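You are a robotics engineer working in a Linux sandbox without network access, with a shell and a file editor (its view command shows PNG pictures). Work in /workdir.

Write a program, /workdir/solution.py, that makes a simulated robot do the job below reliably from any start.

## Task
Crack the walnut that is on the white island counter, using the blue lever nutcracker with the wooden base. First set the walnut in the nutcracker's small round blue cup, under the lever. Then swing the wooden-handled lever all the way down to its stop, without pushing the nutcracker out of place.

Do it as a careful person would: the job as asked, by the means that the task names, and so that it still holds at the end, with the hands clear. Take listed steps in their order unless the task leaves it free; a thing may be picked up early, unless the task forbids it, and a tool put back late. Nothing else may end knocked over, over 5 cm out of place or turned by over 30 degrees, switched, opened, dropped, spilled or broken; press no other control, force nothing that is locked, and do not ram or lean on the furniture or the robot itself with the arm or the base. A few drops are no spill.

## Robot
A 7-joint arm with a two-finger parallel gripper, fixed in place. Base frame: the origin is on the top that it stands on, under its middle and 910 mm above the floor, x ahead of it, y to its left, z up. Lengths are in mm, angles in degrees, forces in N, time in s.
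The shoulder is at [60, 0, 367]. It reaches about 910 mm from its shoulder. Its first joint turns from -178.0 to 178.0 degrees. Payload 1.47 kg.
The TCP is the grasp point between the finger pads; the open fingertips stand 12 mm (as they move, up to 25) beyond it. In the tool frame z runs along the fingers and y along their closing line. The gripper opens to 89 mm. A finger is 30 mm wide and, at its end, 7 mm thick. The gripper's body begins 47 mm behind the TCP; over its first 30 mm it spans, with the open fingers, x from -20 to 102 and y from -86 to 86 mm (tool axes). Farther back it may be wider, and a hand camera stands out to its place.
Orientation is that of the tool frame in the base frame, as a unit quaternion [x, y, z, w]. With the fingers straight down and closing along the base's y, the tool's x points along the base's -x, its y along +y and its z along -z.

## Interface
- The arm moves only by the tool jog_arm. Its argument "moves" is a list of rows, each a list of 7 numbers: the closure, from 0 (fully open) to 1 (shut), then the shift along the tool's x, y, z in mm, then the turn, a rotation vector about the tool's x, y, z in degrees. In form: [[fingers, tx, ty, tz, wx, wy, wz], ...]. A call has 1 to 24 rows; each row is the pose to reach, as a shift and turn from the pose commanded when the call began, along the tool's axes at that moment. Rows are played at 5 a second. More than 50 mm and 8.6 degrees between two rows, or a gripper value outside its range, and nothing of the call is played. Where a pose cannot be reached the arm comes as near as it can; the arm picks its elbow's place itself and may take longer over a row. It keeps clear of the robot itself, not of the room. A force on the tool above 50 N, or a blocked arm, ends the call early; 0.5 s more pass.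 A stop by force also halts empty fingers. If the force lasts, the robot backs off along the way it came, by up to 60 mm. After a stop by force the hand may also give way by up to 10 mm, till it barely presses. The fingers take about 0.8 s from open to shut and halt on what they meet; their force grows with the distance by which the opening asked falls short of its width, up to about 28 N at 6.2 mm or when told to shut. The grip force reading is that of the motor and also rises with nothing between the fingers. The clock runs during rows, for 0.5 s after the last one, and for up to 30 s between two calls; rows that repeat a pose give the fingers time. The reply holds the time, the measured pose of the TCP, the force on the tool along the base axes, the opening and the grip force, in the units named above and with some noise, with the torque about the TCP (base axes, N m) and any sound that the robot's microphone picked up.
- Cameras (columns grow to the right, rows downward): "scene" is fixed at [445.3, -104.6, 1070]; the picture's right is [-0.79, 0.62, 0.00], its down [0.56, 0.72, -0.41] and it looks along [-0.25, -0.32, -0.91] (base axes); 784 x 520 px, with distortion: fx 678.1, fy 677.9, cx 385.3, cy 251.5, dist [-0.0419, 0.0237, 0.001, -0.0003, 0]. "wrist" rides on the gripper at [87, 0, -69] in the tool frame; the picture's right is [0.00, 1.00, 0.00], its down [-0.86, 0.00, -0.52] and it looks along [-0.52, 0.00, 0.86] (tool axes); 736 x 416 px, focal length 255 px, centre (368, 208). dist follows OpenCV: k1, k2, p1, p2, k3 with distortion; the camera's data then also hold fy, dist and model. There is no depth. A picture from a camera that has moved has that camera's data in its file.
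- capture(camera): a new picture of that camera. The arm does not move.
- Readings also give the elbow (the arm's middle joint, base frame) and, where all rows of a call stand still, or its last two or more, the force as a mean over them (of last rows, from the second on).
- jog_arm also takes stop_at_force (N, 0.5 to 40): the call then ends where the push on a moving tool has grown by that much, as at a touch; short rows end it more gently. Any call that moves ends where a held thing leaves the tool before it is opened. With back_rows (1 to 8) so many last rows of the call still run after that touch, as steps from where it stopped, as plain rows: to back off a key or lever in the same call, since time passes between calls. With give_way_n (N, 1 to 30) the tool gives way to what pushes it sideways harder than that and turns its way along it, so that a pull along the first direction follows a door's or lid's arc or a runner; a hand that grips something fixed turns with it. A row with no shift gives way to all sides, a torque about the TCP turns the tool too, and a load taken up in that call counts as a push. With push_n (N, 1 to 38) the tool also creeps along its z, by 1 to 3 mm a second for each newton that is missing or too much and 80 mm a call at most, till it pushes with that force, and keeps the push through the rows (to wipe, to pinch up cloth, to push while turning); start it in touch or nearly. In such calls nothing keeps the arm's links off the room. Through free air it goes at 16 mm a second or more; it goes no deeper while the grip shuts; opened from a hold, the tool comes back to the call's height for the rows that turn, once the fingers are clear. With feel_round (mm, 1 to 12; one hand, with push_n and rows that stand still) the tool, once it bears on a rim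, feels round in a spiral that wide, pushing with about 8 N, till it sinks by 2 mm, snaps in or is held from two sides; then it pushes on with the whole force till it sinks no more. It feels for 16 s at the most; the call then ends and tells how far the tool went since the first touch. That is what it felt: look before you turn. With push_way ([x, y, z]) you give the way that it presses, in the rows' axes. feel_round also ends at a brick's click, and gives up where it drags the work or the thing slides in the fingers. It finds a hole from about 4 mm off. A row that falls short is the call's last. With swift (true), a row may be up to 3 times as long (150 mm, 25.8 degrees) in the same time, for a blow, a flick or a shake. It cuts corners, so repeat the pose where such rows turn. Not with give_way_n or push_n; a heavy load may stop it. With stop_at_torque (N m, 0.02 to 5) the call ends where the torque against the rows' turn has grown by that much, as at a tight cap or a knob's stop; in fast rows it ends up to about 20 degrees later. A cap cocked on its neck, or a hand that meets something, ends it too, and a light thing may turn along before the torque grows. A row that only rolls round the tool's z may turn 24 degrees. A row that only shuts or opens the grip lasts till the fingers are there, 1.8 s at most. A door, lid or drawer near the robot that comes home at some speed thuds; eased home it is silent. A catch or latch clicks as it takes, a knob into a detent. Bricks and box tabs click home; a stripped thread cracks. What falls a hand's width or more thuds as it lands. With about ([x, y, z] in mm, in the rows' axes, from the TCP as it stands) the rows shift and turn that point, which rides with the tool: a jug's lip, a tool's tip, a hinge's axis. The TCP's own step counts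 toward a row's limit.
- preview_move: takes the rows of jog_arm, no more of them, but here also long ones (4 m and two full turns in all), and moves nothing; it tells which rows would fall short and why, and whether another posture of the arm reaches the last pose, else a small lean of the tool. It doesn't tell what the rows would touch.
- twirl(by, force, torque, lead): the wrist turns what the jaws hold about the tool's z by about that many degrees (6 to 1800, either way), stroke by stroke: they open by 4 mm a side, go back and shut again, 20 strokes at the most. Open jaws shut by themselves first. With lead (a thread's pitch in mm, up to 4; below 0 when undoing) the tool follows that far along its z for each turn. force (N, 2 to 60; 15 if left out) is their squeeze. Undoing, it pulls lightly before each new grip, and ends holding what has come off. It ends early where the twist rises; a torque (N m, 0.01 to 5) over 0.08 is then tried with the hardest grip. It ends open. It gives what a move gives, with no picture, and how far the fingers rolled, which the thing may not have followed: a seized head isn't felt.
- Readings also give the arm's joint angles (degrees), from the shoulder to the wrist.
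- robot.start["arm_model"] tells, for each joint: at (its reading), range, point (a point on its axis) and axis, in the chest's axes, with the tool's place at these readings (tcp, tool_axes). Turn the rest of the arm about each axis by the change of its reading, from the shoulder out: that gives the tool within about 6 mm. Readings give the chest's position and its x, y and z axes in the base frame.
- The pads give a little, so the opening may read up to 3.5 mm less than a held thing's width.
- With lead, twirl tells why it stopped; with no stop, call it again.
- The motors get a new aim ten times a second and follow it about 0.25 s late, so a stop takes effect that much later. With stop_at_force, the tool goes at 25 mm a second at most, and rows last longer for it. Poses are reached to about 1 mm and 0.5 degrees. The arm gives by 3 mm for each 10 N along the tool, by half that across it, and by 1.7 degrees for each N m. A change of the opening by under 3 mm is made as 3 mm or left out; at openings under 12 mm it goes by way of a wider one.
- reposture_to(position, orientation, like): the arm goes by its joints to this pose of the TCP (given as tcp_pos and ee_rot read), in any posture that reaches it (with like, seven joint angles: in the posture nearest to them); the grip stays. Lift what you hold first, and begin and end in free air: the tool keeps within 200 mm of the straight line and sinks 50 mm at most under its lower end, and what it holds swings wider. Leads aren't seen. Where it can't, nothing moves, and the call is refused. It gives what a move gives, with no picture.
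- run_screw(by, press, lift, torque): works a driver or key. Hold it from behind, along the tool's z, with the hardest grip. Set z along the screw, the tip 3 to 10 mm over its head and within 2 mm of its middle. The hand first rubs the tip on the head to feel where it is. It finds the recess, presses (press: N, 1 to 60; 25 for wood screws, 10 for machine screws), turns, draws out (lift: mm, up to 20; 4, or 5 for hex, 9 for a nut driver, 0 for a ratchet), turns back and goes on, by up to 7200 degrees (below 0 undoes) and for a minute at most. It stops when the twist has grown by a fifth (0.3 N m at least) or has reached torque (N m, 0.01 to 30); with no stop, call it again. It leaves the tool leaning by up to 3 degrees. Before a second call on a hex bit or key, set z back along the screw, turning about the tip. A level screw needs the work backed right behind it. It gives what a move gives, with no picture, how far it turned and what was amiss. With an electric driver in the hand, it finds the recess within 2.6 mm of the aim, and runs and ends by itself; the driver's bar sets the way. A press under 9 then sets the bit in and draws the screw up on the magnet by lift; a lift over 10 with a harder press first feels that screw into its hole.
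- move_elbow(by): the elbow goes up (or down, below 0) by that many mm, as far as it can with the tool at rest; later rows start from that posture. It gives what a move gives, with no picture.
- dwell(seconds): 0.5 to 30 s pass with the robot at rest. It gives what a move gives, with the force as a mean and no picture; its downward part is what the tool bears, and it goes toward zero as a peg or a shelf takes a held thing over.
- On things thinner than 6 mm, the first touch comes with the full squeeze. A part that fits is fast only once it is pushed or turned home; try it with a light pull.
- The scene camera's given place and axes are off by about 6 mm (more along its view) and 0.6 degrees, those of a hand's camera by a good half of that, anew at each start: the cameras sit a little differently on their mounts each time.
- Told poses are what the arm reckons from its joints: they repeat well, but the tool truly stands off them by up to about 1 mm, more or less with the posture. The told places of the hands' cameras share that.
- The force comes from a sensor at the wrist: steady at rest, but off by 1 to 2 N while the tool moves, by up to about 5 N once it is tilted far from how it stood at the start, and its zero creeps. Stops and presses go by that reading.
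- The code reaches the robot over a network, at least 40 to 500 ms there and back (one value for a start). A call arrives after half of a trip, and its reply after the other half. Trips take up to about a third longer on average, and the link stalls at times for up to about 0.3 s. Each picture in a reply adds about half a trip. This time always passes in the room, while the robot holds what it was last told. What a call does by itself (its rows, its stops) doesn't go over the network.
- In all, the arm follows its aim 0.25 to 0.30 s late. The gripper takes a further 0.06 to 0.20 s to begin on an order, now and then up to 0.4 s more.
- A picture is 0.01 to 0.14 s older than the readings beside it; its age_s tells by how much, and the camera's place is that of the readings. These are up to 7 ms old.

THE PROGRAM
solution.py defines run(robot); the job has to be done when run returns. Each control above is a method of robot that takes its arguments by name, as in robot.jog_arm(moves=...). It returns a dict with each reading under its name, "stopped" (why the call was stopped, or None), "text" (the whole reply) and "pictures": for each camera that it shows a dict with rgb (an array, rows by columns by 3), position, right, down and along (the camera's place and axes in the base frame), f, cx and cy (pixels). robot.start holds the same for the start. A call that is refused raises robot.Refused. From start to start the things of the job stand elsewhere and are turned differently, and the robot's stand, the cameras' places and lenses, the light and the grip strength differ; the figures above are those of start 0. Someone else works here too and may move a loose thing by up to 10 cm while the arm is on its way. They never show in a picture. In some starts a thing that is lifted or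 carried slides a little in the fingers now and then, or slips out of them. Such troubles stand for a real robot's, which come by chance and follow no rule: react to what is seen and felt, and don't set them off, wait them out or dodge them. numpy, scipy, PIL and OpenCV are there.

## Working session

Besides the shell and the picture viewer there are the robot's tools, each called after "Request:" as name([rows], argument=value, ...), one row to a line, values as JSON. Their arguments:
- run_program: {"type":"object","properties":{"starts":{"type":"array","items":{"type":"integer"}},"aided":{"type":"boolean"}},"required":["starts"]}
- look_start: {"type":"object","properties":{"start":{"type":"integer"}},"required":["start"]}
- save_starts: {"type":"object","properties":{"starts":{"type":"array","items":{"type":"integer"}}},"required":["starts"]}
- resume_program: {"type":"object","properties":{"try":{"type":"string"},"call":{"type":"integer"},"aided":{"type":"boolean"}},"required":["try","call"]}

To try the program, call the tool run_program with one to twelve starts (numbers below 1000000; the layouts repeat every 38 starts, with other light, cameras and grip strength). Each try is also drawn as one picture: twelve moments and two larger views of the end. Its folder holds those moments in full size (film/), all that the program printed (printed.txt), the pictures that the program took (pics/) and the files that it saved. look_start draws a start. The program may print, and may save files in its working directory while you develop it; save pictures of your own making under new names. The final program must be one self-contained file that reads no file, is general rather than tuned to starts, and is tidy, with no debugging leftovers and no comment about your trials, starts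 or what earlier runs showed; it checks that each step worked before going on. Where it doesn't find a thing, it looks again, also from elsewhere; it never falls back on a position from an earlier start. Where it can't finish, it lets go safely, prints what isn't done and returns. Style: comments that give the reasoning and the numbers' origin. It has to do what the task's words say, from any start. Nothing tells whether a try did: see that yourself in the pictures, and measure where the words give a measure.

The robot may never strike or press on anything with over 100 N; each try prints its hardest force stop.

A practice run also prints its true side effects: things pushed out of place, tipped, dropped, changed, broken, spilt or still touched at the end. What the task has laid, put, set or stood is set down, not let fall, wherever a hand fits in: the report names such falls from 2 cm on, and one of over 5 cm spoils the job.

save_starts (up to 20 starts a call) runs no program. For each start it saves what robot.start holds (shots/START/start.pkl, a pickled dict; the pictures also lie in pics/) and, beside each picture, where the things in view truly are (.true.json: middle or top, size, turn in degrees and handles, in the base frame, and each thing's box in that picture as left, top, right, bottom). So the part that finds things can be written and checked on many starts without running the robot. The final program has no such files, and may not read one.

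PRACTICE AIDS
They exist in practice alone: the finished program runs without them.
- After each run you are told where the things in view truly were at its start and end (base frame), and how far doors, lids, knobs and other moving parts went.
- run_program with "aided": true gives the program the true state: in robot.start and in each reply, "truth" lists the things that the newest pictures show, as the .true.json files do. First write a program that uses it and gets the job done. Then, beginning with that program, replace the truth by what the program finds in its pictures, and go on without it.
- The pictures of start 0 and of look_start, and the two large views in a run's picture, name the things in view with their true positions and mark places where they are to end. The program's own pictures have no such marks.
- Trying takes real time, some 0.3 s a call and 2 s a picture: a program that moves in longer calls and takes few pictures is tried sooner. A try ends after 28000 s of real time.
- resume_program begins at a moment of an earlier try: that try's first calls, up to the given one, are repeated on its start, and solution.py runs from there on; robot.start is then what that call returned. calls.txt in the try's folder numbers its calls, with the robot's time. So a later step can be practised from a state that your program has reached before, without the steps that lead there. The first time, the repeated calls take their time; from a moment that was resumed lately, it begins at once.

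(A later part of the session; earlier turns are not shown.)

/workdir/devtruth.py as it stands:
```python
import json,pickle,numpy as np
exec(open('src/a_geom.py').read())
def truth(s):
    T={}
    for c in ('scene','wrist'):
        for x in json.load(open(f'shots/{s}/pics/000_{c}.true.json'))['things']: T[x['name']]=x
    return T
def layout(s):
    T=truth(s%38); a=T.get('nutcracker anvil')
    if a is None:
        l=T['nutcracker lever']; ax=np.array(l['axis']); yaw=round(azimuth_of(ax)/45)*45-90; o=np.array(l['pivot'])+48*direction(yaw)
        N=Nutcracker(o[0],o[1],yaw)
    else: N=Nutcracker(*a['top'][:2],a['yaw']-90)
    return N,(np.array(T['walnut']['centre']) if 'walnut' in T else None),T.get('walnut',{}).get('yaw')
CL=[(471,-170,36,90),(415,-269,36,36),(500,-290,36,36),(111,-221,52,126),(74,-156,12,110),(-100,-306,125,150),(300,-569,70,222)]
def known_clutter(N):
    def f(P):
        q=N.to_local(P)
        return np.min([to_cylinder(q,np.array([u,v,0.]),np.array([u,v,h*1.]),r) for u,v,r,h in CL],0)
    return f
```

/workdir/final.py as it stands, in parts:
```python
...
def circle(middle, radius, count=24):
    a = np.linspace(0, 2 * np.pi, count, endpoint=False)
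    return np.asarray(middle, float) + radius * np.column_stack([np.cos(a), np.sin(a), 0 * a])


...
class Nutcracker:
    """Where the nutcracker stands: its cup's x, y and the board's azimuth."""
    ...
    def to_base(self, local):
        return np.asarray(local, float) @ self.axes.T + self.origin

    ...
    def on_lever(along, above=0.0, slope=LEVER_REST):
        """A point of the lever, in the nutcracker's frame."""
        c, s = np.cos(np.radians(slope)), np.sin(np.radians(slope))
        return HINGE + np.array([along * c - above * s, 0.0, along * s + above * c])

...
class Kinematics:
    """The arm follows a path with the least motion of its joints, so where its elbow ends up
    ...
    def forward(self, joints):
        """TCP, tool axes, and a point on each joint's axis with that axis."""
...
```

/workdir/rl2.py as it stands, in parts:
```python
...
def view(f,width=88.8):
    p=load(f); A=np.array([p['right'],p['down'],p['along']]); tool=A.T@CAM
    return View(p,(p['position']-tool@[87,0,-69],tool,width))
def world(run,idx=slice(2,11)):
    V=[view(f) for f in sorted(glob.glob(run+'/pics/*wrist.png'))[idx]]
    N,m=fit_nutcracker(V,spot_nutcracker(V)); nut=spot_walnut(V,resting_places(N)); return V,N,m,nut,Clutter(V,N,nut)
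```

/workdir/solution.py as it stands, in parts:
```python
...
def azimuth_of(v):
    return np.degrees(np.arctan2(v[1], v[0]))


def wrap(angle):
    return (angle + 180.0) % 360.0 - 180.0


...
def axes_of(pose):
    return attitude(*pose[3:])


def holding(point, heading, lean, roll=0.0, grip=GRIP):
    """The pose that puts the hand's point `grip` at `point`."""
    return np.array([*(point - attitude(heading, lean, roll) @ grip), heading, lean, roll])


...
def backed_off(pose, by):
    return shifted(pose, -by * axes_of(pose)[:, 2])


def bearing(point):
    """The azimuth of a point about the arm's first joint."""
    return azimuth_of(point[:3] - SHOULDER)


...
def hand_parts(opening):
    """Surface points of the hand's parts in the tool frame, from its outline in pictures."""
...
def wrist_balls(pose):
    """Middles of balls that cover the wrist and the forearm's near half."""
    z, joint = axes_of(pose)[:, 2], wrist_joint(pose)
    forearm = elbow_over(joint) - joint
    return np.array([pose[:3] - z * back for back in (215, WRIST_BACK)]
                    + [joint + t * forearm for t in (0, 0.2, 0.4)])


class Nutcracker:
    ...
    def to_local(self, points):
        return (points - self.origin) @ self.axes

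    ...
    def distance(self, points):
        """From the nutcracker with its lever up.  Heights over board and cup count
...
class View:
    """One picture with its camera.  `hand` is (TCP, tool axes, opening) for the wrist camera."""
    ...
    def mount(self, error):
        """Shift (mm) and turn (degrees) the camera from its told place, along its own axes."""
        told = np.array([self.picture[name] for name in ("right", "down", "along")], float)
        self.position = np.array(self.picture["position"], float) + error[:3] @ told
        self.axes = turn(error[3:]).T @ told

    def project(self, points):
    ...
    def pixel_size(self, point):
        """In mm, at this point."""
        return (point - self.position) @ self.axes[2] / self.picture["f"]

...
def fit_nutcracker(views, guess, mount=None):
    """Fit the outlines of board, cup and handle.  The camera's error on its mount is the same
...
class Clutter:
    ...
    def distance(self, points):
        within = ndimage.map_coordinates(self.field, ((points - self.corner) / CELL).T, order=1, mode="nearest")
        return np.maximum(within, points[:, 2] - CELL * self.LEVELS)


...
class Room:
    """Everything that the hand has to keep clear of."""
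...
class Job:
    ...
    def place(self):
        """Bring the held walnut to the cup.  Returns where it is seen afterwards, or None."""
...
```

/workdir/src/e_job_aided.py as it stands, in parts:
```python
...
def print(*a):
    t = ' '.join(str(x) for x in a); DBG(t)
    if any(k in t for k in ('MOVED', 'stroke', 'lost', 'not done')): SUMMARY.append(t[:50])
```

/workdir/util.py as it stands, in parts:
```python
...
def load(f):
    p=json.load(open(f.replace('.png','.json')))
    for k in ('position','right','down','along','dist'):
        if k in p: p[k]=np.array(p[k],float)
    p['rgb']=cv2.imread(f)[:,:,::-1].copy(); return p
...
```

Request:
run_program(starts=[88,89,90,91,92,93,94,95,96,97,98,99])

```text
start 88: the program ran to its end; ended at 187 s after 78 calls; force stops 0; side effects: none; picture: runs/032_start88/film.png
truly, at the start (base frame, mm): walnut middle [168.0, -10.0, 15.0], turned -34.0 degrees; nutcracker anvil top [445.0, -403.0, 32.0], turned -135.0 degrees; nutcracker lever middle [406.0, -364.0, 204.0], turned to -0.0 degrees (shut 0.0, open 55.0); batter jug middle [518.0, -188.0, 63.0], turned -105.0 degrees; nutcracker middle [398.0, -355.0, 51.0], turned -135.0 degrees
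truly, at the end (base frame, mm): nutcracker anvil top [446.0, -403.0, 32.0], turned -135.0 degrees; nutcracker lever middle [406.0, -364.0, 204.0], turned to -0.0 degrees (shut 0.0, open 55.0); nutcracker middle [398.0, -355.0, 51.0], turned -135.0 degrees; batter jug middle [518.0, -188.0, 63.0], turned -105.0 degrees
truly, parts that move: nutcracker lever turns from 0 (shut) to 55 (open) degrees: -0 at the start, -0 to 55 on the way, -0 at the end; waffle iron lid turns from 0 (shut) to 102 (open) degrees: -0 at the start, -0 to -0 on the way, -0 at the end; citrus press lever turns from 0 (shut) to 55 (open) degrees: -0 at the start, -0 to -0 on the way, -0 at the end; cookie mold drawer slides from 0 (shut) to 316 (open) mm: 0 at the start, 0 to 0 on the way, 0 at the end; napkin drawer slides from 0 (shut) to 316 (open) mm: 0 at the start, 0 to 0 on the way, 0 at the end; waffle iron switch turns from 0 (shut) to 44 (open) degrees: -0 at the start, -0 to -0 on the way, -0 at the end
The walnut is cracked: the lever has been down to its stop.

start 89: the program ran to its end; ended at 161 s after 77 calls; force stops 0; side effects: none; picture: runs/032_start89/film.png
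truly, at the start (base frame, mm): walnut middle [337.0, -171.0, 15.0], turned 178.0 degrees; nutcracker anvil top [481.0, -438.0, 32.0], turned -135.0 degrees; nutcracker lever middle [442.0, -399.0, 204.0], turned to -0.0 degrees (shut 0.0, open 55.0); batter jug middle [554.0, -224.0, 63.0], turned -105.0 degrees
truly, at the end (base frame, mm): nutcracker anvil top [481.0, -438.0, 32.0], turned -135.0 degrees; nutcracker lever middle [442.0, -399.0, 204.0], turned to -0.0 degrees (shut 0.0, open 55.0); nutcracker middle [433.0, -391.0, 51.0], turned -135.0 degrees; batter jug middle [554.0, -224.0, 63.0], turned -105.0 degrees
truly, parts that move: nutcracker lever turns from 0 (shut) to 55 (open) degrees: -0 at the start, -0 to 55 on the way, -0 at the end; citrus press lever turns from 0 (shut) to 55 (open) degrees: -0 at the start, -0 to -0 on the way, -0 at the end; napkin drawer slides from 0 (shut) to 316 (open) mm: 0 at the start, 0 to 0 on the way, 0 at the end; cookie mold drawer slides from 0 (shut) to 316 (open) mm: 0 at the start, 0 to 0 on the way, 0 at the end; waffle iron switch turns from 0 (shut) to 44 (open) degrees: -0 at the start, -0 to -0 on the way, -0 at the end; waffle iron lid turns from 0 (shut) to 102 (open) degrees: -0 at the start, -0 to -0 on the way, -0 at the end
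The walnut is cracked: the lever has been down to its stop.

start 90: the program ran to its end; ended at 219 s after 115 calls; force stops 0; side effects: none; picture: runs/032_start90/film.png
truly, at the start (base frame, mm): walnut middle [86.0, -158.0, 15.0], turned 41.0 degrees; nutcracker anvil top [30.0, -600.0, 32.0], turned -180.0 degrees; nutcracker lever middle [30.0, -544.0, 204.0], turned to -0.0 degrees (shut 0.0, open 55.0)
truly, at the end (base frame, mm): nutcracker anvil top [30.0, -600.0, 32.0], turned -180.0 degrees; nutcracker lever middle [30.0, -544.0, 204.0], turned to -0.0 degrees (shut 0.0, open 55.0); nutcracker middle [30.0, -533.0, 51.0], turned -180.0 degrees; batter jug middle [233.0, -500.0, 63.0], turned -150.0 degrees
truly, parts that move: nutcracker lever turns from 0 (shut) to 55 (open) degrees: -0 at the start, -0 to 55 on the way, -0 at the end; citrus press lever turns from 0 (shut) to 55 (open) degrees: -0 at the start, -0 to -0 on the way, -0 at the end; cookie mold drawer slides from 0 (shut) to 316 (open) mm: 0 at the start, 0 to 0 on the way, 0 at the end; napkin drawer slides from 0 (shut) to 316 (open) mm: 0 at the start, 0 to 0 on the way, 0 at the end; waffle iron lid turns from 0 (shut) to 102 (open) degrees: -0 at the start, -0 to -0 on the way, -0 at the end; waffle iron switch turns from 0 (shut) to 44 (open) degrees: -0 at the start, -0 to -0 on the way, -0 at the end
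The walnut is cracked: the lever has been down to its stop.

start 91: the program ran to its end; ended at 180 s after 84 calls; force stops 0; side effects: none; picture: runs/032_start91/film.png
truly, at the start (base frame, mm): walnut middle [235.0, -377.0, 15.0], turned 66.0 degrees; nutcracker anvil top [445.0, -403.0, 32.0], turned -135.0 degrees; nutcracker lever middle [406.0, -364.0, 204.0], turned to -0.0 degrees (shut 0.0, open 55.0)
truly, at the end (base frame, mm): nutcracker anvil top [446.0, -403.0, 32.0], turned -135.0 degrees; nutcracker lever middle [406.0, -364.0, 204.0], turned to -0.0 degrees (shut 0.0, open 55.0); nutcracker middle [398.0, -355.0, 51.0], turned -135.0 degrees; batter jug middle [518.0, -188.0, 63.0], turned -105.0 degrees
truly, parts that move: nutcracker lever turns from 0 (shut) to 55 (open) degrees: -0 at the start, -0 to 55 on the way, -0 at the end; waffle iron lid turns from 0 (shut) to 102 (open) degrees: -0 at the start, -0 to -0 on the way, -0 at the end; citrus press lever turns from 0 (shut) to 55 (open) degrees: -0 at the start, -0 to -0 on the way, -0 at the end; napkin drawer slides from 0 (shut) to 316 (open) mm: 0 at the start, 0 to 0 on the way, 0 at the end; cookie mold drawer slides from 0 (shut) to 316 (open) mm: 0 at the start, 0 to 0 on the way, 0 at the end; waffle iron switch turns from 0 (shut) to 44 (open) degrees: -0 at the start, -0 to -0 on the way, -0 at the end
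The walnut is cracked: the lever has been down to its stop.

start 92: the program ran to its end; ended at 250 s after 126 calls; force stops 0; side effects: none; picture: runs/032_start92/film.png
truly, at the start (base frame, mm): walnut middle [160.0, -21.0, 15.0], turned -79.0 degrees; nutcracker anvil top [446.0, -403.0, 32.0], turned -135.0 degrees; nutcracker lever middle [406.0, -364.0, 204.0], turned to -0.0 degrees (shut 0.0, open 55.0)
truly, at the end (base frame, mm): nutcracker anvil top [446.0, -404.0, 32.0], turned -135.0 degrees; nutcracker lever middle [407.0, -365.0, 204.0], turned to -0.0 degrees (shut 0.0, open 55.0); nutcracker middle [398.0, -357.0, 51.0], turned -135.0 degrees; batter jug middle [518.0, -188.0, 63.0], turned -105.0 degrees
truly, parts that move: nutcracker lever turns from 0 (shut) to 55 (open) degrees: -0 at the start, -0 to 55 on the way, -0 at the end; waffle iron lid turns from 0 (shut) to 102 (open) degrees: -0 at the start, -0 to -0 on the way, -0 at the end; citrus press lever turns from 0 (shut) to 55 (open) degrees: -0 at the start, -0 to -0 on the way, -0 at the end; napkin drawer slides from 0 (shut) to 316 (open) mm: 0 at the start, 0 to 0 on the way, 0 at the end; cookie mold drawer slides from 0 (shut) to 316 (open) mm: 0 at the start, 0 to 0 on the way, 0 at the end; waffle iron switch turns from 0 (shut) to 44 (open) degrees: -0 at the start, -0 to -0 on the way, -0 at the end
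The walnut is cracked: the lever has been down to its stop.

start 93: the program ran to its end; ended at 195 s after 85 calls; force stops 0; side effects: none; picture: runs/032_start93/film.png
truly, at the start (base frame, mm): walnut middle [258.0, -125.0, 15.0], turned -164.0 degrees; nutcracker anvil top [446.0, -403.0, 32.0], turned -135.0 degrees; nutcracker lever middle [406.0, -364.0, 204.0], turned to -0.0 degrees (shut 0.0, open 55.0)
truly, at the end (base frame, mm): nutcracker anvil top [446.0, -403.0, 32.0], turned -135.0 degrees; nutcracker lever middle [406.0, -364.0, 204.0], turned to -0.0 degrees (shut 0.0, open 55.0); nutcracker middle [398.0, -355.0, 51.0], turned -135.0 degrees; batter jug middle [518.0, -188.0, 63.0], turned -105.0 degrees
truly, parts that move: nutcracker lever turns from 0 (shut) to 55 (open) degrees: -0 at the start, -0 to 55 on the way, -0 at the end; waffle iron lid turns from 0 (shut) to 102 (open) degrees: -0 at the start, -0 to -0 on the way, -0 at the end; citrus press lever turns from 0 (shut) to 55 (open) degrees: -0 at the start, -0 to -0 on the way, -0 at the end; napkin drawer slides from 0 (shut) to 316 (open) mm: 0 at the start, 0 to 0 on the way, 0 at the end; cookie mold drawer slides from 0 (shut) to 316 (open) mm: 0 at the start, 0 to 0 on the way, 0 at the end; waffle iron switch turns from 0 (shut) to 44 (open) degrees: -0 at the start, -0 to -0 on the way, -0 at the end
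The walnut is cracked: the lever has been down to its stop.

start 94: the program ran to its end; ended at 203 s after 86 calls; force stops 0; side effects: none; picture: runs/032_start94/film.png
truly, at the start (base frame, mm): walnut middle [187.0, -110.0, 15.0], turned -24.0 degrees; nutcracker anvil top [446.0, -403.0, 32.0], turned -135.0 degrees; nutcracker lever middle [406.0, -364.0, 204.0], turned to -0.0 degrees (shut 0.0, open 55.0)
truly, at the end (base frame, mm): nutcracker anvil top [446.0, -403.0, 32.0], turned -135.0 degrees; nutcracker lever middle [406.0, -364.0, 204.0], turned to -0.0 degrees (shut 0.0, open 55.0); nutcracker middle [398.0, -355.0, 51.0], turned -135.0 degrees; batter jug middle [518.0, -188.0, 63.0], turned -105.0 degrees
truly, parts that move: nutcracker lever turns from 0 (shut) to 55 (open) degrees: -0 at the start, -0 to 55 on the way, -0 at the end; waffle iron lid turns from 0 (shut) to 102 (open) degrees: -0 at the start, -0 to -0 on the way, -0 at the end; citrus press lever turns from 0 (shut) to 55 (open) degrees: -0 at the start, -0 to -0 on the way, -0 at the end; cookie mold drawer slides from 0 (shut) to 316 (open) mm: 0 at the start, 0 to 0 on the way, 0 at the end; napkin drawer slides from 0 (shut) to 316 (open) mm: 0 at the start, 0 to 0 on the way, 0 at the end; waffle iron switch turns from 0 (shut) to 44 (open) degrees: -0 at the start, -0 to -0 on the way, -0 at the end
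The walnut is cracked: the lever has been down to its stop.

start 95: the program ran to its end; ended at 162 s after 77 calls; force stops 0; side effects: none; picture: runs/032_start95/film.png
truly, at the start (base frame, mm): walnut middle [313.0, -183.0, 15.0], turned -35.0 degrees; nutcracker anvil top [481.0, -438.0, 32.0], turned -135.0 degrees; nutcracker lever middle [442.0, -399.0, 204.0], turned to -0.0 degrees (shut 0.0, open 55.0); citrus press lever middle [229.0, 257.0, 339.0], turned to -0.0 degrees (shut 0.0, open 55.0)
truly, at the end (base frame, mm): nutcracker anvil top [481.0, -438.0, 32.0], turned -135.0 degrees; nutcracker lever middle [442.0, -399.0, 204.0], turned to -0.0 degrees (shut 0.0, open 55.0); nutcracker middle [433.0, -391.0, 51.0], turned -135.0 degrees; batter jug middle [554.0, -224.0, 63.0], turned -105.0 degrees
truly, parts that move: nutcracker lever turns from 0 (shut) to 55 (open) degrees: -0 at the start, -0 to 55 on the way, -0 at the end; citrus press lever turns from 0 (shut) to 55 (open) degrees: -0 at the start, -0 to -0 on the way, -0 at the end; napkin drawer slides from 0 (shut) to 316 (open) mm: 0 at the start, 0 to 0 on the way, 0 at the end; cookie mold drawer slides from 0 (shut) to 316 (open) mm: 0 at the start, 0 to 0 on the way, 0 at the end; waffle iron switch turns from 0 (shut) to 44 (open) degrees: -0 at the start, -0 to -0 on the way, -0 at the end; waffle iron lid turns from 0 (shut) to 102 (open) degrees: -0 at the start, -0 to -0 on the way, -0 at the end
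The walnut is cracked: the lever has been down to its stop.

start 96: the program ran to its end; ended at 186 s after 78 calls; force stops 0; side effects: none; picture: runs/032_start96/film.png
truly, at the start (base frame, mm): walnut middle [165.0, -42.0, 15.0], turned 93.0 degrees; nutcracker anvil top [481.0, -438.0, 32.0], turned -135.0 degrees; nutcracker lever middle [442.0, -399.0, 204.0], turned to -0.0 degrees (shut 0.0, open 55.0); citrus press lever middle [229.0, 257.0, 339.0], turned to -0.0 degrees (shut 0.0, open 55.0); small tumbler middle [269.0, 14.0, 45.0], turned -45.0 degrees; batter jug middle [554.0, -224.0, 63.0], turned -105.0 degrees; orange half middle [378.0, 46.0, 18.0], turned -45.0 degrees
truly, at the end (base frame, mm): nutcracker anvil top [481.0, -438.0, 32.0], turned -135.0 degrees; nutcracker lever middle [442.0, -399.0, 204.0], turned to -0.0 degrees (shut 0.0, open 55.0); nutcracker middle [433.0, -391.0, 51.0], turned -135.0 degrees; batter jug middle [554.0, -224.0, 63.0], turned -105.0 degrees
truly, parts that move: nutcracker lever turns from 0 (shut) to 55 (open) degrees: -0 at the start, -0 to 55 on the way, -0 at the end; citrus press lever turns from 0 (shut) to 55 (open) degrees: -0 at the start, -0 to -0 on the way, -0 at the end; cookie mold drawer slides from 0 (shut) to 316 (open) mm: 0 at the start, 0 to 0 on the way, 0 at the end; napkin drawer slides from 0 (shut) to 316 (open) mm: 0 at the start, 0 to 0 on the way, 0 at the end; ramekin drawer slides from 0 (shut) to 316 (open) mm: 0 at the start, 0 to 0 on the way, 0 at the end; waffle iron switch turns from 0 (shut) to 44 (open) degrees: -0 at the start, -0 to -0 on the way, -0 at the end; waffle iron lid turns from 0 (shut) to 102 (open) degrees: -0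 at the start, -0 to -0 on the way, -0 at the end
The walnut is cracked: the lever has been down to its stop.

start 97: the program ran to its end; ended at 242 s after 119 calls; force stops 0; side effects: none; picture: runs/032_start97/film.png
truly, at the start (base frame, mm): walnut middle [46.0, -193.0, 15.0], turned -104.0 degrees; nutcracker anvil top [30.0, -650.0, 32.0], turned 180.0 degrees; nutcracker lever middle [30.0, -594.0, 204.0], turned to -0.0 degrees (shut 0.0, open 55.0); batter jug middle [233.0, -550.0, 63.0], turned -150.0 degrees
truly, at the end (base frame, mm): nutcracker anvil top [30.0, -650.0, 32.0], turned 180.0 degrees; nutcracker lever middle [30.0, -594.0, 204.0], turned to -0.0 degrees (shut 0.0, open 55.0); batter jug middle [233.0, -550.0, 63.0], turned -150.0 degrees; nutcracker middle [30.0, -583.0, 51.0], turned 180.0 degrees
truly, parts that move: nutcracker lever turns from 0 (shut) to 55 (open) degrees: -0 at the start, -0 to 55 on the way, -0 at the end; citrus press lever turns from 0 (shut) to 55 (open) degrees: -0 at the start, -0 to -0 on the way, -0 at the end; cookie mold drawer slides from 0 (shut) to 316 (open) mm: 0 at the start, 0 to 0 on the way, 0 at the end; napkin drawer slides from 0 (shut) to 316 (open) mm: 0 at the start, 0 to 0 on the way, 0 at the end; ramekin drawer slides from 0 (shut) to 316 (open) mm: 0 at the start, 0 to 0 on the way, 0 at the end; waffle iron switch turns from 0 (shut) to 44 (open) degrees: -0 at the start, -0 to -0 on the way, -0 at the end; waffle iron lid turns from 0 (shut) to 102 (open) degrees: -0 at the start, -0 to -0 on the way, -0 at the end
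The walnut is cracked: the lever has been down to its stop.

start 98: the program ran to its end; ended at 166 s after 77 calls; force stops 0; side effects: none; picture: runs/032_start98/film.png
truly, at the start (base frame, mm): walnut middle [27.0, -187.0, 15.0], turned 38.0 degrees; nutcracker anvil top [30.0, -600.0, 32.0], turned 180.0 degrees; nutcracker lever middle [30.0, -544.0, 204.0], turned to -0.0 degrees (shut 0.0, open 55.0)
truly, at the end (base frame, mm): nutcracker anvil top [30.0, -600.0, 32.0], turned 180.0 degrees; nutcracker lever middle [30.0, -544.0, 204.0], turned to -0.0 degrees (shut 0.0, open 55.0); nutcracker middle [30.0, -533.0, 51.0], turned 180.0 degrees; batter jug middle [233.0, -500.0, 63.0], turned -150.0 degrees
truly, parts that move: nutcracker lever turns from 0 (shut) to 55 (open) degrees: -0 at the start, -0 to 55 on the way, -0 at the end; citrus press lever turns from 0 (shut) to 55 (open) degrees: -0 at the start, -0 to -0 on the way, 0 at the end; cookie mold drawer slides from 0 (shut) to 316 (open) mm: 0 at the start, 0 to 0 on the way, 0 at the end; napkin drawer slides from 0 (shut) to 316 (open) mm: 0 at the start, 0 to 0 on the way, 0 at the end; ramekin drawer slides from 0 (shut) to 316 (open) mm: 0 at the start, 0 to 0 on the way, 0 at the end; waffle iron switch turns from 0 (shut) to 44 (open) degrees: -0 at the start, -0 to -0 on the way, -0 at the end; waffle iron lid turns from 0 (shut) to 102 (open) degrees: -0 at the start, -0 to -0 on the way, -0 at the end
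The walnut is cracked: the lever has been down to its stop.

start 99: the program ran to its end; ended at 149 s after 77 calls; force stops 0; side effects: none; picture: runs/032_start99/film.png
truly, at the start (base frame, mm): walnut middle [284.0, -114.0, 15.0], turned -80.0 degrees; nutcracker anvil top [481.0, -438.0, 32.0], turned -135.0 degrees; nutcracker lever middle [442.0, -399.0, 204.0], turned to -0.0 degrees (shut 0.0, open 55.0)
truly, at the end (base frame, mm): nutcracker anvil top [481.0, -438.0, 32.0], turned -135.0 degrees; nutcracker lever middle [442.0, -399.0, 204.0], turned to -0.0 degrees (shut 0.0, open 55.0); nutcracker middle [433.0, -391.0, 51.0], turned -135.0 degrees; batter jug middle [554.0, -224.0, 63.0], turned -105.0 degrees
truly, parts that move: nutcracker lever turns from 0 (shut) to 55 (open) degrees: -0 at the start, -0 to 55 on the way, -0 at the end; citrus press lever turns from 0 (shut) to 55 (open) degrees: -0 at the start, -0 to -0 on the way, -0 at the end; cookie mold drawer slides from 0 (shut) to 316 (open) mm: 0 at the start, 0 to 0 on the way, 0 at the end; napkin drawer slides from 0 (shut) to 316 (open) mm: 0 at the start, 0 to 0 on the way, 0 at the end; waffle iron lid turns from 0 (shut) to 102 (open) degrees: -0 at the start, -0 to -0 on the way, -0 at the end; waffle iron switch turns from 0 (shut) to 44 (open) degrees: -0 at the start, -0 to -0 on the way, -0 at the end
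The walnut is cracked: the lever has been down to its stop.
```

```bash
cd /workdir; export OMP_NUM_THREADS=1; cat > t31.py <<'E'
"""Per try: the low wrist pictures in order, and the cup before and after the strokes."""
import sys,glob,re,numpy as np,cv2
from util import load
from solution import View
from devtruth import layout
def crop(f,P,mm=60,size=150):
    p=load(f); v=View(p); c=v.project(P); h=max(8,int(mm/v.pixel_size(P)))
    return cv2.resize(cv2.getRectSubPix(p['rgb'][...,::-1].copy(),(2*h,2*h),tuple(map(float,c))),(size,size),interpolation=cv2.INTER_CUBIC)
runs=sys.argv[1:]; tiles=[]
for r in runs:
    s=int(r.split('start')[1]); N,_,_=layout(s); F=sorted(glob.glob(r+'/pics/*wrist.png'))
    a,b=crop(F[-2],N.origin+[0,0,42],45),crop(F[-1],N.origin+[0,0,42],45); cv2.putText(a,str(s),(3,16),0,.55,(0,0,255),2); tiles.append(np.hstack([a,b,np.zeros((150,6,3),np.uint8)]))
    print(s,''.join('S' if load(f)['position'][2]>380 else 'l' for f in F))
while len(tiles)%4: tiles.append(0*tiles[0])
cv2.imwrite('/tmp/cups.png',np.vstack([np.hstack(tiles[i:i+4]) for i in range(0,len(tiles),4)]))
E
python3 t31.py runs/032_*; python3 - <<'E'
import glob,cv2,numpy as np
from util import load
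rows=[]
for s in (90,92,97):
    F=[f for f in sorted(glob.glob(f'runs/032_start{s}/pics/*wrist.png'))[1:] if load(f)['position'][2]<330][:8]
    ims=[cv2.resize(cv2.imread(f),(320,181),interpolation=cv2.INTER_AREA) for f in F]
    for im,f in zip(ims,F): cv2.putText(im,f'{s}:'+f[-13:-10],(3,16),0,.5,(0,0,255),2)
    ims+=[0*ims[0]]*(8-len(ims)); rows+=[np.hstack(ims[:4]),np.hstack(ims[4:])]
cv2.imwrite('/tmp/long.png',np.vstack(rows))
E
```

```text
88 SSSSSSSSSSSlllllll
89 SSSSSSSSSSSlllllSS
90 SSSSSSSSSSSlllSSSSSSSSSSlllllSl
91 SSSSSSSSSSSllllllllll
92 SSSSSSSSSSSllSSSSSSSSSSlllllllll
93 SSSSSSSSSSSllllllllll
94 SSSSSSSSSSSllllllllll
95 SSSSSSSSSSSlllllSS
96 SSSSSSSSSSSlllllSS
97 SSSSSSSSSSSlllSSSSSSSSSSSlllllSS
98 SSSSSSSSSSSlllllSS
99 SSSSSSSSSSSlllllSS
```

View /tmp/cups.png

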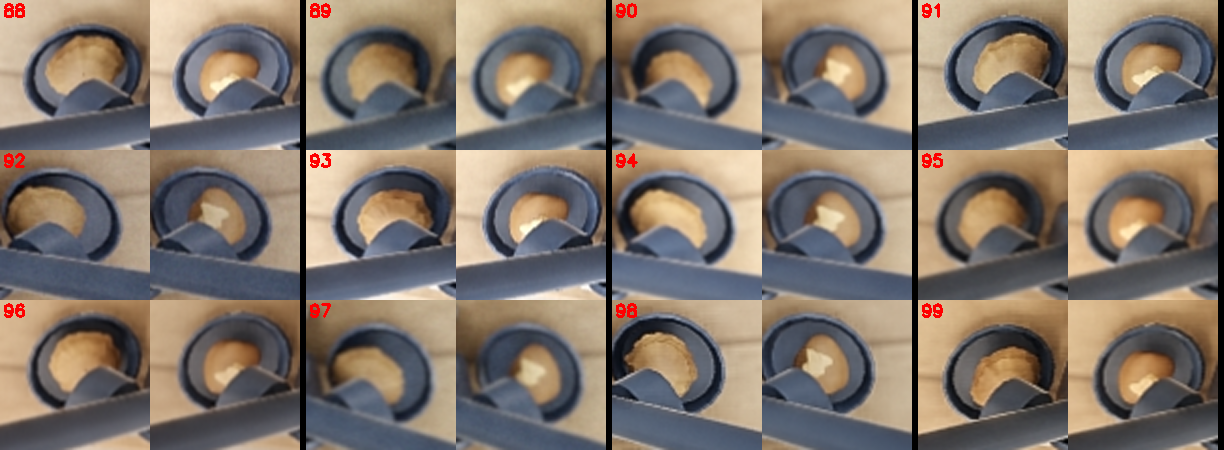

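View /tmp/long.png

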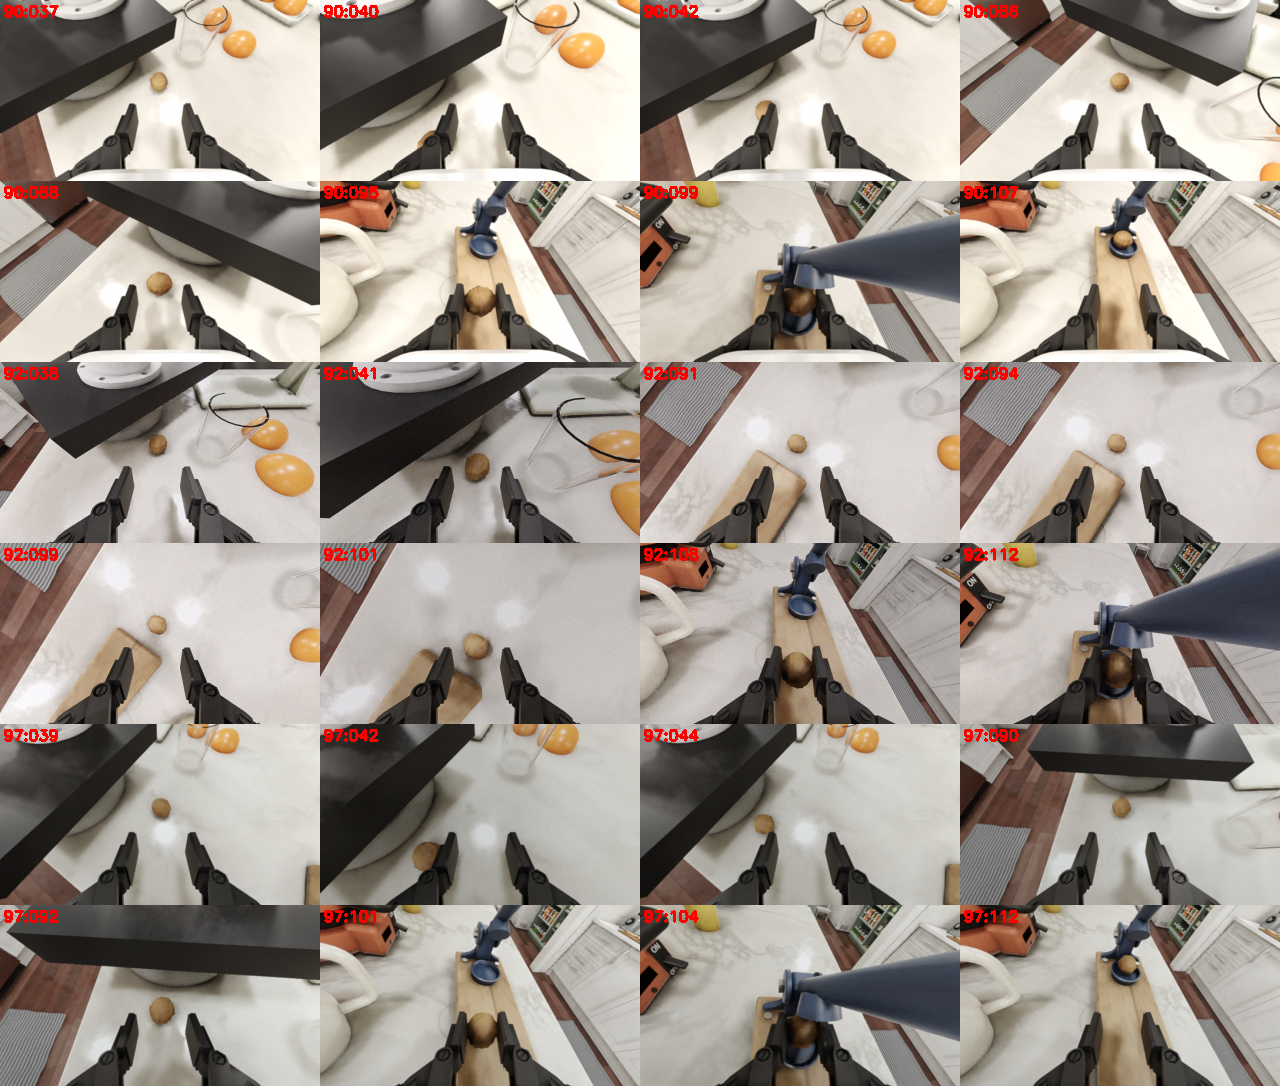

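```bash
cd /workdir; export OMP_NUM_THREADS=1; sed -n '27,42p;62,88p' runs/032_start92/calls.txt | tr '\n' ';'; echo; python3 - <<'E'
import glob,numpy as np,rl2
from solution import *
run='runs/032_start92'; F=sorted(glob.glob(run+'/pics/*wrist.png')); print([f[-13:-10] for f in F])
V,N,m,nut,C=rl2.world(run,slice(14,23)); R=Room(N,C.distance); print(N.place.round(1),nut,N.to_local(nut))
names='body flange box stalk cam cam2 pad+ rib+ inner+ outer+ crank+ pad- rib- inner- outer- crank-'.split()
for f in F[23:]:
    v=rl2.view(f,52); v.mount(m); tcp,tool,_=v.hand
    lean=np.degrees(np.arccos(-tool[2,2])); head=azimuth_of(tool[:,0]); head=bearing(tcp)+wrap(head-bearing(tcp))
    seen,_=fit_nutcracker([v],N,m); print(f[-13:-10],tcp.round(),round(head-bearing(nut)),round(lean),None if seen is None else seen.place.round(1))
    if lean<40 and tcp[2]<200:
        g=holding(nut,head,lean)
        for d in (100,70,50,35,20,0):
            p=backed_off(g,d); P=[q@axes_of(p).T+p[:3] for q in hand_parts(52)]
            print('    ',d,min((round(float(N.distance(q).min()),1),n) for q,n in zip(P,names)),(N.distance(wrist_balls(p))-55).round())
E
```

```text
27 48.2 s preview_move;28 53.6 s jog_arm;29 56.4 s jog_arm;30 56.4 s capture;31 59.6 s jog_arm;32 59.7 s capture;33 61.8 s jog_arm;34 63.5 s jog_arm;35 64.9 s jog_arm;36 65.3 s preview_move;37 69.5 s jog_arm;38 76.0 s preview_move;39 80.2 s jog_arm;40 82.9 s jog_arm;41 84.4 s reposture_to;42 85.2 s jog_arm;62 108.6 s jog_arm;63 108.7 s capture;64 113.5 s jog_arm;65 114.7 s reposture_to;66 118.1 s jog_arm;67 123.5 s jog_arm;68 132.6 s preview_move;69 138.0 s jog_arm;70 140.2 s jog_arm;71 140.2 s capture;72 143.4 s jog_arm;73 144.6 s jog_arm;74 144.6 s capture;75 146.1 s jog_arm;76 150.1 s preview_move;77 151.3 s jog_arm;78 151.3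 s capture;79 154.6 s jog_arm;80 154.7 s capture;81 156.8 s jog_arm;82 158.8 s jog_arm;83 160.2 s jog_arm;84 160.3 s preview_move;85 165.3 s jog_arm;86 165.3 s capture;87 167.0 s jog_arm;88 169.4 s jog_arm;
['000', '005', '007', '010', '012', '014', '017', '019', '022', '024', '026', '038', '041', '057', '060', '062', '064', '067', '069', '072', '074', '076', '079', '091', '094', '099', '101', '108', '112', '120', '127', '150']
[ 446.4 -401.4  135.2] [ 264.11399058 -218.81682724   15.        ] [258.02722215  -0.88532345  15.        ]
091 [ 325. -231.  112.] -145 35 None
     100 (23.4, 'body') [ 36.  53.  59. 107. 168.]
     70 (28.3, 'flange') [ 25.  36.  43.  94. 157.]
     50 (32.4, 'flange') [ 23.  28.  35.  86. 149.]
     35 (40.0, 'pad-') [ 23.  25.  31.  81. 144.]
     20 (19.2, 'pad-') [ 26.  23.  30.  77. 138.]
     0 (18.9, 'pad-') [ 33.  24.  32.  72. 131.]
094 [ 325. -230.  113.] -145 35 None
     100 (22.7, 'body') [ 34.  51.  59. 108. 169.]
     70 (27.0, 'flange') [ 24.  35.  43.  95. 158.]
     50 (31.8, 'flange') [ 21.  27.  35.  87. 151.]
     35 (39.8, 'flange') [ 22.  23.  32.  82. 145.]
     20 (19.3, 'pad-') [ 25.  21.  30.  78. 139.]
     0 (19.1, 'pad-') [ 33.  23.  32.  73. 132.]
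099 [ 298. -222.  125.] -140 20 None
     100 (31.3, 'body') [ 32.  50. 101. 167. 235.]
     70 (35.9, 'flange') [ 22.  33.  88. 152. 219.]
     50 (40.7, 'flange') [ 21.  25.  82. 143. 208.]
     35 (48.8, 'flange') [ 23.  22.  80. 136. 199.]
     20 (19.4, 'pad-') [ 28.  21.  79. 129. 190.]
     0 (19.6, 'pad-') [ 37.  24.  80. 122. 178.]
101 [ 275. -219.   65.] -140 20 None
     100 (31.2, 'body') [ 32.  50. 100. 167. 235.]
     70 (35.7, 'flange') [ 22.  33.  88. 152. 219.]
     50 (40.6, 'flange') [ 21.  25.  82. 142. 207.]
     35 (48.8, 'flange') [ 23.  22.  79. 135. 199.]
     20 (19.4, 'pad-') [ 28.  21.  78. 129. 190.]
     0 (19.6, 'pad-') [ 37.  24.  79. 121. 178.]
108 [ 374. -277.   72.] 23 68 [ 447.7 -404.6  134.4]
112 [ 442. -389.   73.] 24 68 None
120 [ 374. -276.   72.] 24 68 [ 447.8 -405.3  134.2]
127 [ 411. -364.  317.] -88 30 [ 446.4 -403.9  135.5]
150 [ 411. -364.  315.] -88 30 [ 446.2 -404.1  135.4]
```

View /workdir/runs/032_start92/film.png

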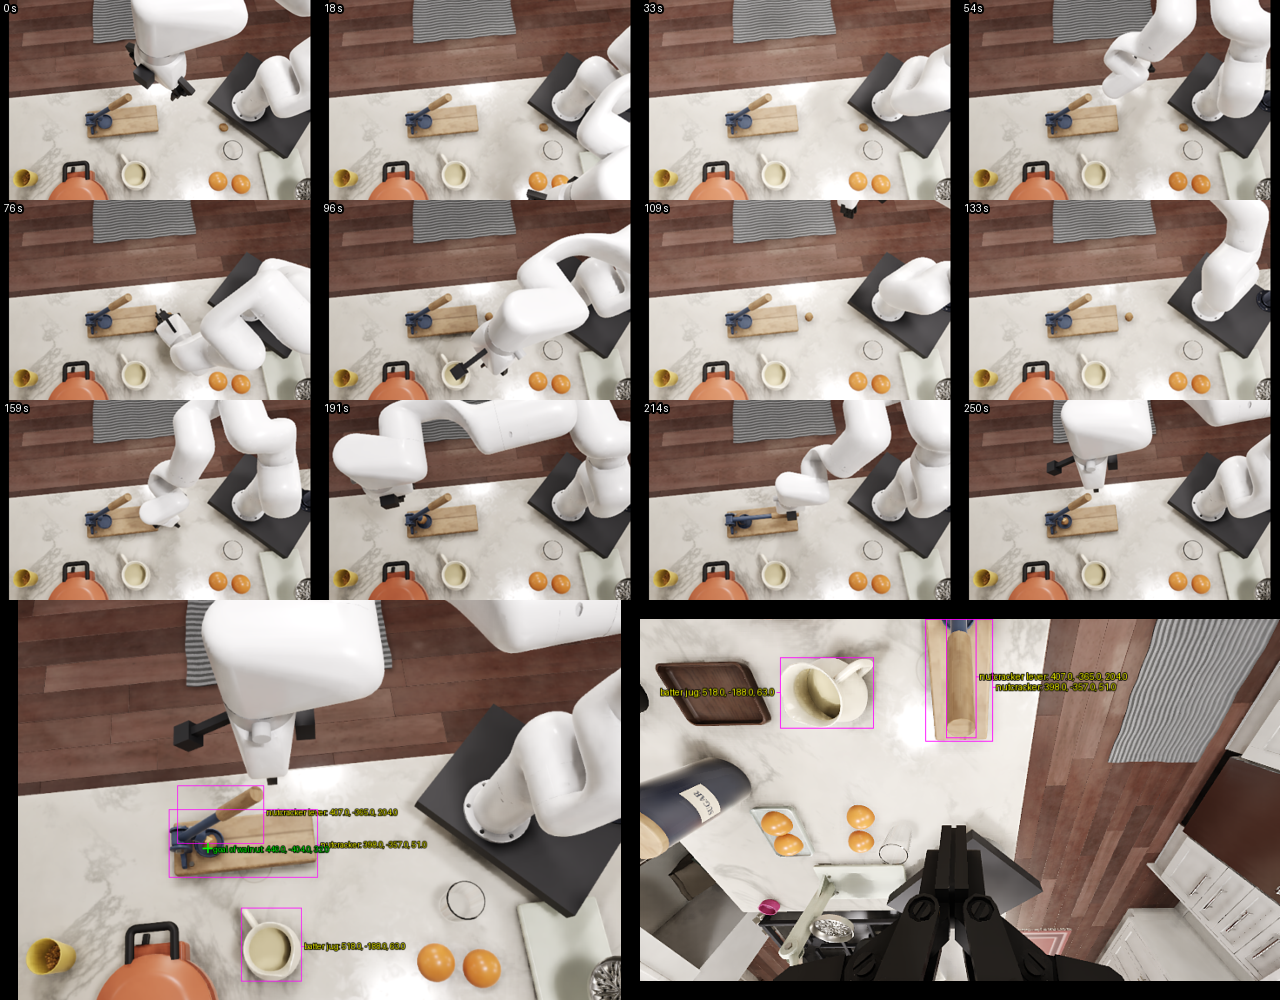

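```bash
cd /workdir; cmp solution.py final.py && cat > solution.py <<'E'
def run(robot):
    print(robot.start["text"][:900])
    robot.capture(camera="scene")
E
```

```text
(no output)
```

Request:
resume_program(try="032_start92", call=72)

```text
start 92: the program ran to its end; ended at 143 s after 1 calls; force stops 0; side effects: nutcracker lever is still touched; nutcracker lever was not taken as far as it goes; picture: runs/033_start92/film.png
truly, at the start (base frame, mm): walnut middle [160.0, -21.0, 15.0], turned -79.0 degrees; nutcracker anvil top [446.0, -403.0, 32.0], turned -135.0 degrees; nutcracker lever middle [406.0, -364.0, 204.0], turned to -0.0 degrees (shut 0.0, open 55.0)
truly, at the end (base frame, mm): walnut middle [264.0, -220.0, 15.0], turned 31.0 degrees; nutcracker anvil top [446.0, -404.0, 32.0], turned -135.0 degrees; nutcracker lever middle [404.0, -362.0, 201.0], turned to 1.8 degrees (shut 0.0, open 55.0); nutcracker middle [398.0, -357.0, 51.0], turned -135.0 degrees; batter jug middle [518.0, -188.0, 63.0], turned -105.0 degrees; small tumbler middle [233.0, 50.0, 45.0], turned -45.0 degrees; orange half middle [343.0, 81.0, 18.0], turned -45.0 degrees; orange half middle [297.0, 156.0, 18.0], turned -45.0 degrees; waffle iron switch middle [661.0, -371.0, 27.0], turned to -0.0 degrees (shut 0.0, open 44.0); waffle iron middle [733.0, -257.0, 37.0], turned -45.0 degrees; waffle iron lid middle [733.0, -257.0, 92.0], turned to -0.0 degrees (shut 0.0, open 102.0)
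truly, parts that move: nutcracker lever turns from 0 (shut) to 55 (open) degrees: -0 at the start, -0 to 1.8 on the way, 1.8 at the end; waffle iron lid turns from 0 (shut) to 102 (open) degrees: -0 at the start, -0 to -0 on the way, -0 at the end; waffle iron switch turns from 0 (shut) to 44 (open) degrees: -0 at the start, -0 to -0 on the way, -0 at the end
clock: 143.4
tcp_pos: [296.3, -224.2, 71.8]
ee_rot: [0.097, 0.95, 0.03, -0.296]
ft_force: [0.6, 0.2, -0.2]
torque: [-0.03, 0.11, 0.03]
gripper_width: 52.0
grip_force: 0.0
joint angles: [-51.6, 29.0, 15.9, 128.5, -24.5, 59.1, 175.6]
elbow: [187.0, -137.0, 599.1]
joints allow a turn about the tool's z of: [0.0, -360.0]
the forearm leant on something, up to 46 N
chest position: [-0.1, 0.2, 366.9]
chest axes: [[1.0, 0.0, 0.0], [0.0, 1.0, 0.0], [0.0, 0.0, 1.0]]
hardest press of base, trunk or arm so far: 41 N
stops so far: 1
stopped in row 7: the arm was blocked (forearm on something outside); the commanded pose is now the measured one
```

```bash
cd /workdir; cp final.py solution.py; ls runs | tail -2; ls runs/033_start92/pics | tail -4
```

```text
032_start99
033_start92
094_scene.json
094_scene.png
```

```bash
cd /workdir; export OMP_NUM_THREADS=1; cat > t32.py <<'E'
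import pickle,numpy as np,cv2
from solution import *
from util import load
st=pickle.load(open('shots/0/start.pkl','rb')); K=Kinematics(st); np.set_printoptions(suppress=True,precision=1,linewidth=150)
print(st['arm_model']['range'])
q=np.array([-51.6,29.0,15.9,128.5,-24.5,59.1,175.6]); tcp,tool,P,Ax=K.forward(q); print(tcp); print(P); print((Ax*100).round())
N=Nutcracker(446,-403,135); tip=N.to_base(N.on_lever(264)); print('handle end',tip)
pose=np.array([*tcp,azimuth_of(tool[:,0]),np.degrees(np.arccos(-tool[2,2])),0]); print(pose); B=wrist_balls(pose); print(B,N.distance(B))
end=tcp-tool[:,2]*247; print('end',end)
for name,o,a in (('J6',P[5],Ax[5]),('J7',end,Ax[6]),('J5',P[4],Ax[4])):
    d=tip-o; print(name,'along',d@a,'radial',np.linalg.norm(d-a*(d@a)))
print('tip in (J6 axis, tool z, J6 x z) from end',[(tip-end)@v for v in (Ax[5],tool[:,2],np.cross(Ax[5],tool[:,2]))],'J6 point',[(P[5]-end)@v for v in (Ax[5],tool[:,2],np.cross(Ax[5],tool[:,2]))])
p=load('runs/033_start92/pics/094_scene.png'); v=View(p); im=cv2.resize(p['rgb'][...,::-1].copy(),None,fx=2,fy=2,interpolation=cv2.INTER_CUBIC)
px=lambda x:tuple(((v.project(np.array(x,float))+.5)*2).astype(int))
for b in B: cv2.circle(im,px(b),int(2*55/v.pixel_size(b)),(0,0,255),1)
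for o,a in zip(P[3:],Ax[3:]): cv2.line(im,px(o),px(o+a*80),(0,160,0),2); cv2.circle(im,px(o),4,(0,160,0),-1)
cv2.circle(im,px(tip),5,(255,0,0),-1); cv2.imwrite('/tmp/w.png',im)
E
python3 t32.py
```

```text
[[-175.0, 175.0], [-116.0, 118.0], [-175.0, 175.0], [-3.0, 181.0], [-175.0, 175.0], [-95.0, 178.0], [-175.0, 175.0]]
[ 296.5 -223.2   72. ]
[[  60.     0.1  367.1]
 [  60.     0.1  367.1]
 [ 148.3 -111.2  623.4]
 [ 187.  -136.9  598.9]
 [ 374.2 -233.4  318. ]
 [ 374.2 -233.4  318. ]
 [ 380.1 -240.5  195.1]]
[[  0.   0. 100.]
 [ 78.  62.   0.]
 [ 30. -38.  87.]
 [ 60.  79.  13.]
 [ 39. -15. -91.]
 [ 26.  96.  -4.]
 [-56.  12. -82.]]
handle end [ 359.9 -316.9  284.2]
[ 296.5 -223.2   72.   168.5   34.7    0. ]
[[ 416.4 -247.7  248.7]
 [ 434.3 -251.3  275. ]
 [ 378.9 -220.6  316.9]
 [ 345.2 -197.3  374. ]
 [ 311.5 -174.   431. ]] [ 81.8  87.   94.  144.6 207. ]
end [ 434.2 -251.6  275. ]
J6 along -82.82299887882587 radial 38.21844693999146
J7 along 26.346516329534687 radial 95.7706491548866
J5 along 37.3522394320334 radial 83.2180564103946
tip in (J6 axis, tool z, J6 x z) from end [np.float64(-82.81113132903936), np.float64(26.34651632953468), np.float64(48.102953147598456)] J6 point [np.float64(0.011867549786514636), np.float64(0.24060795049725445), np.float64(76.01281492612281)]
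```

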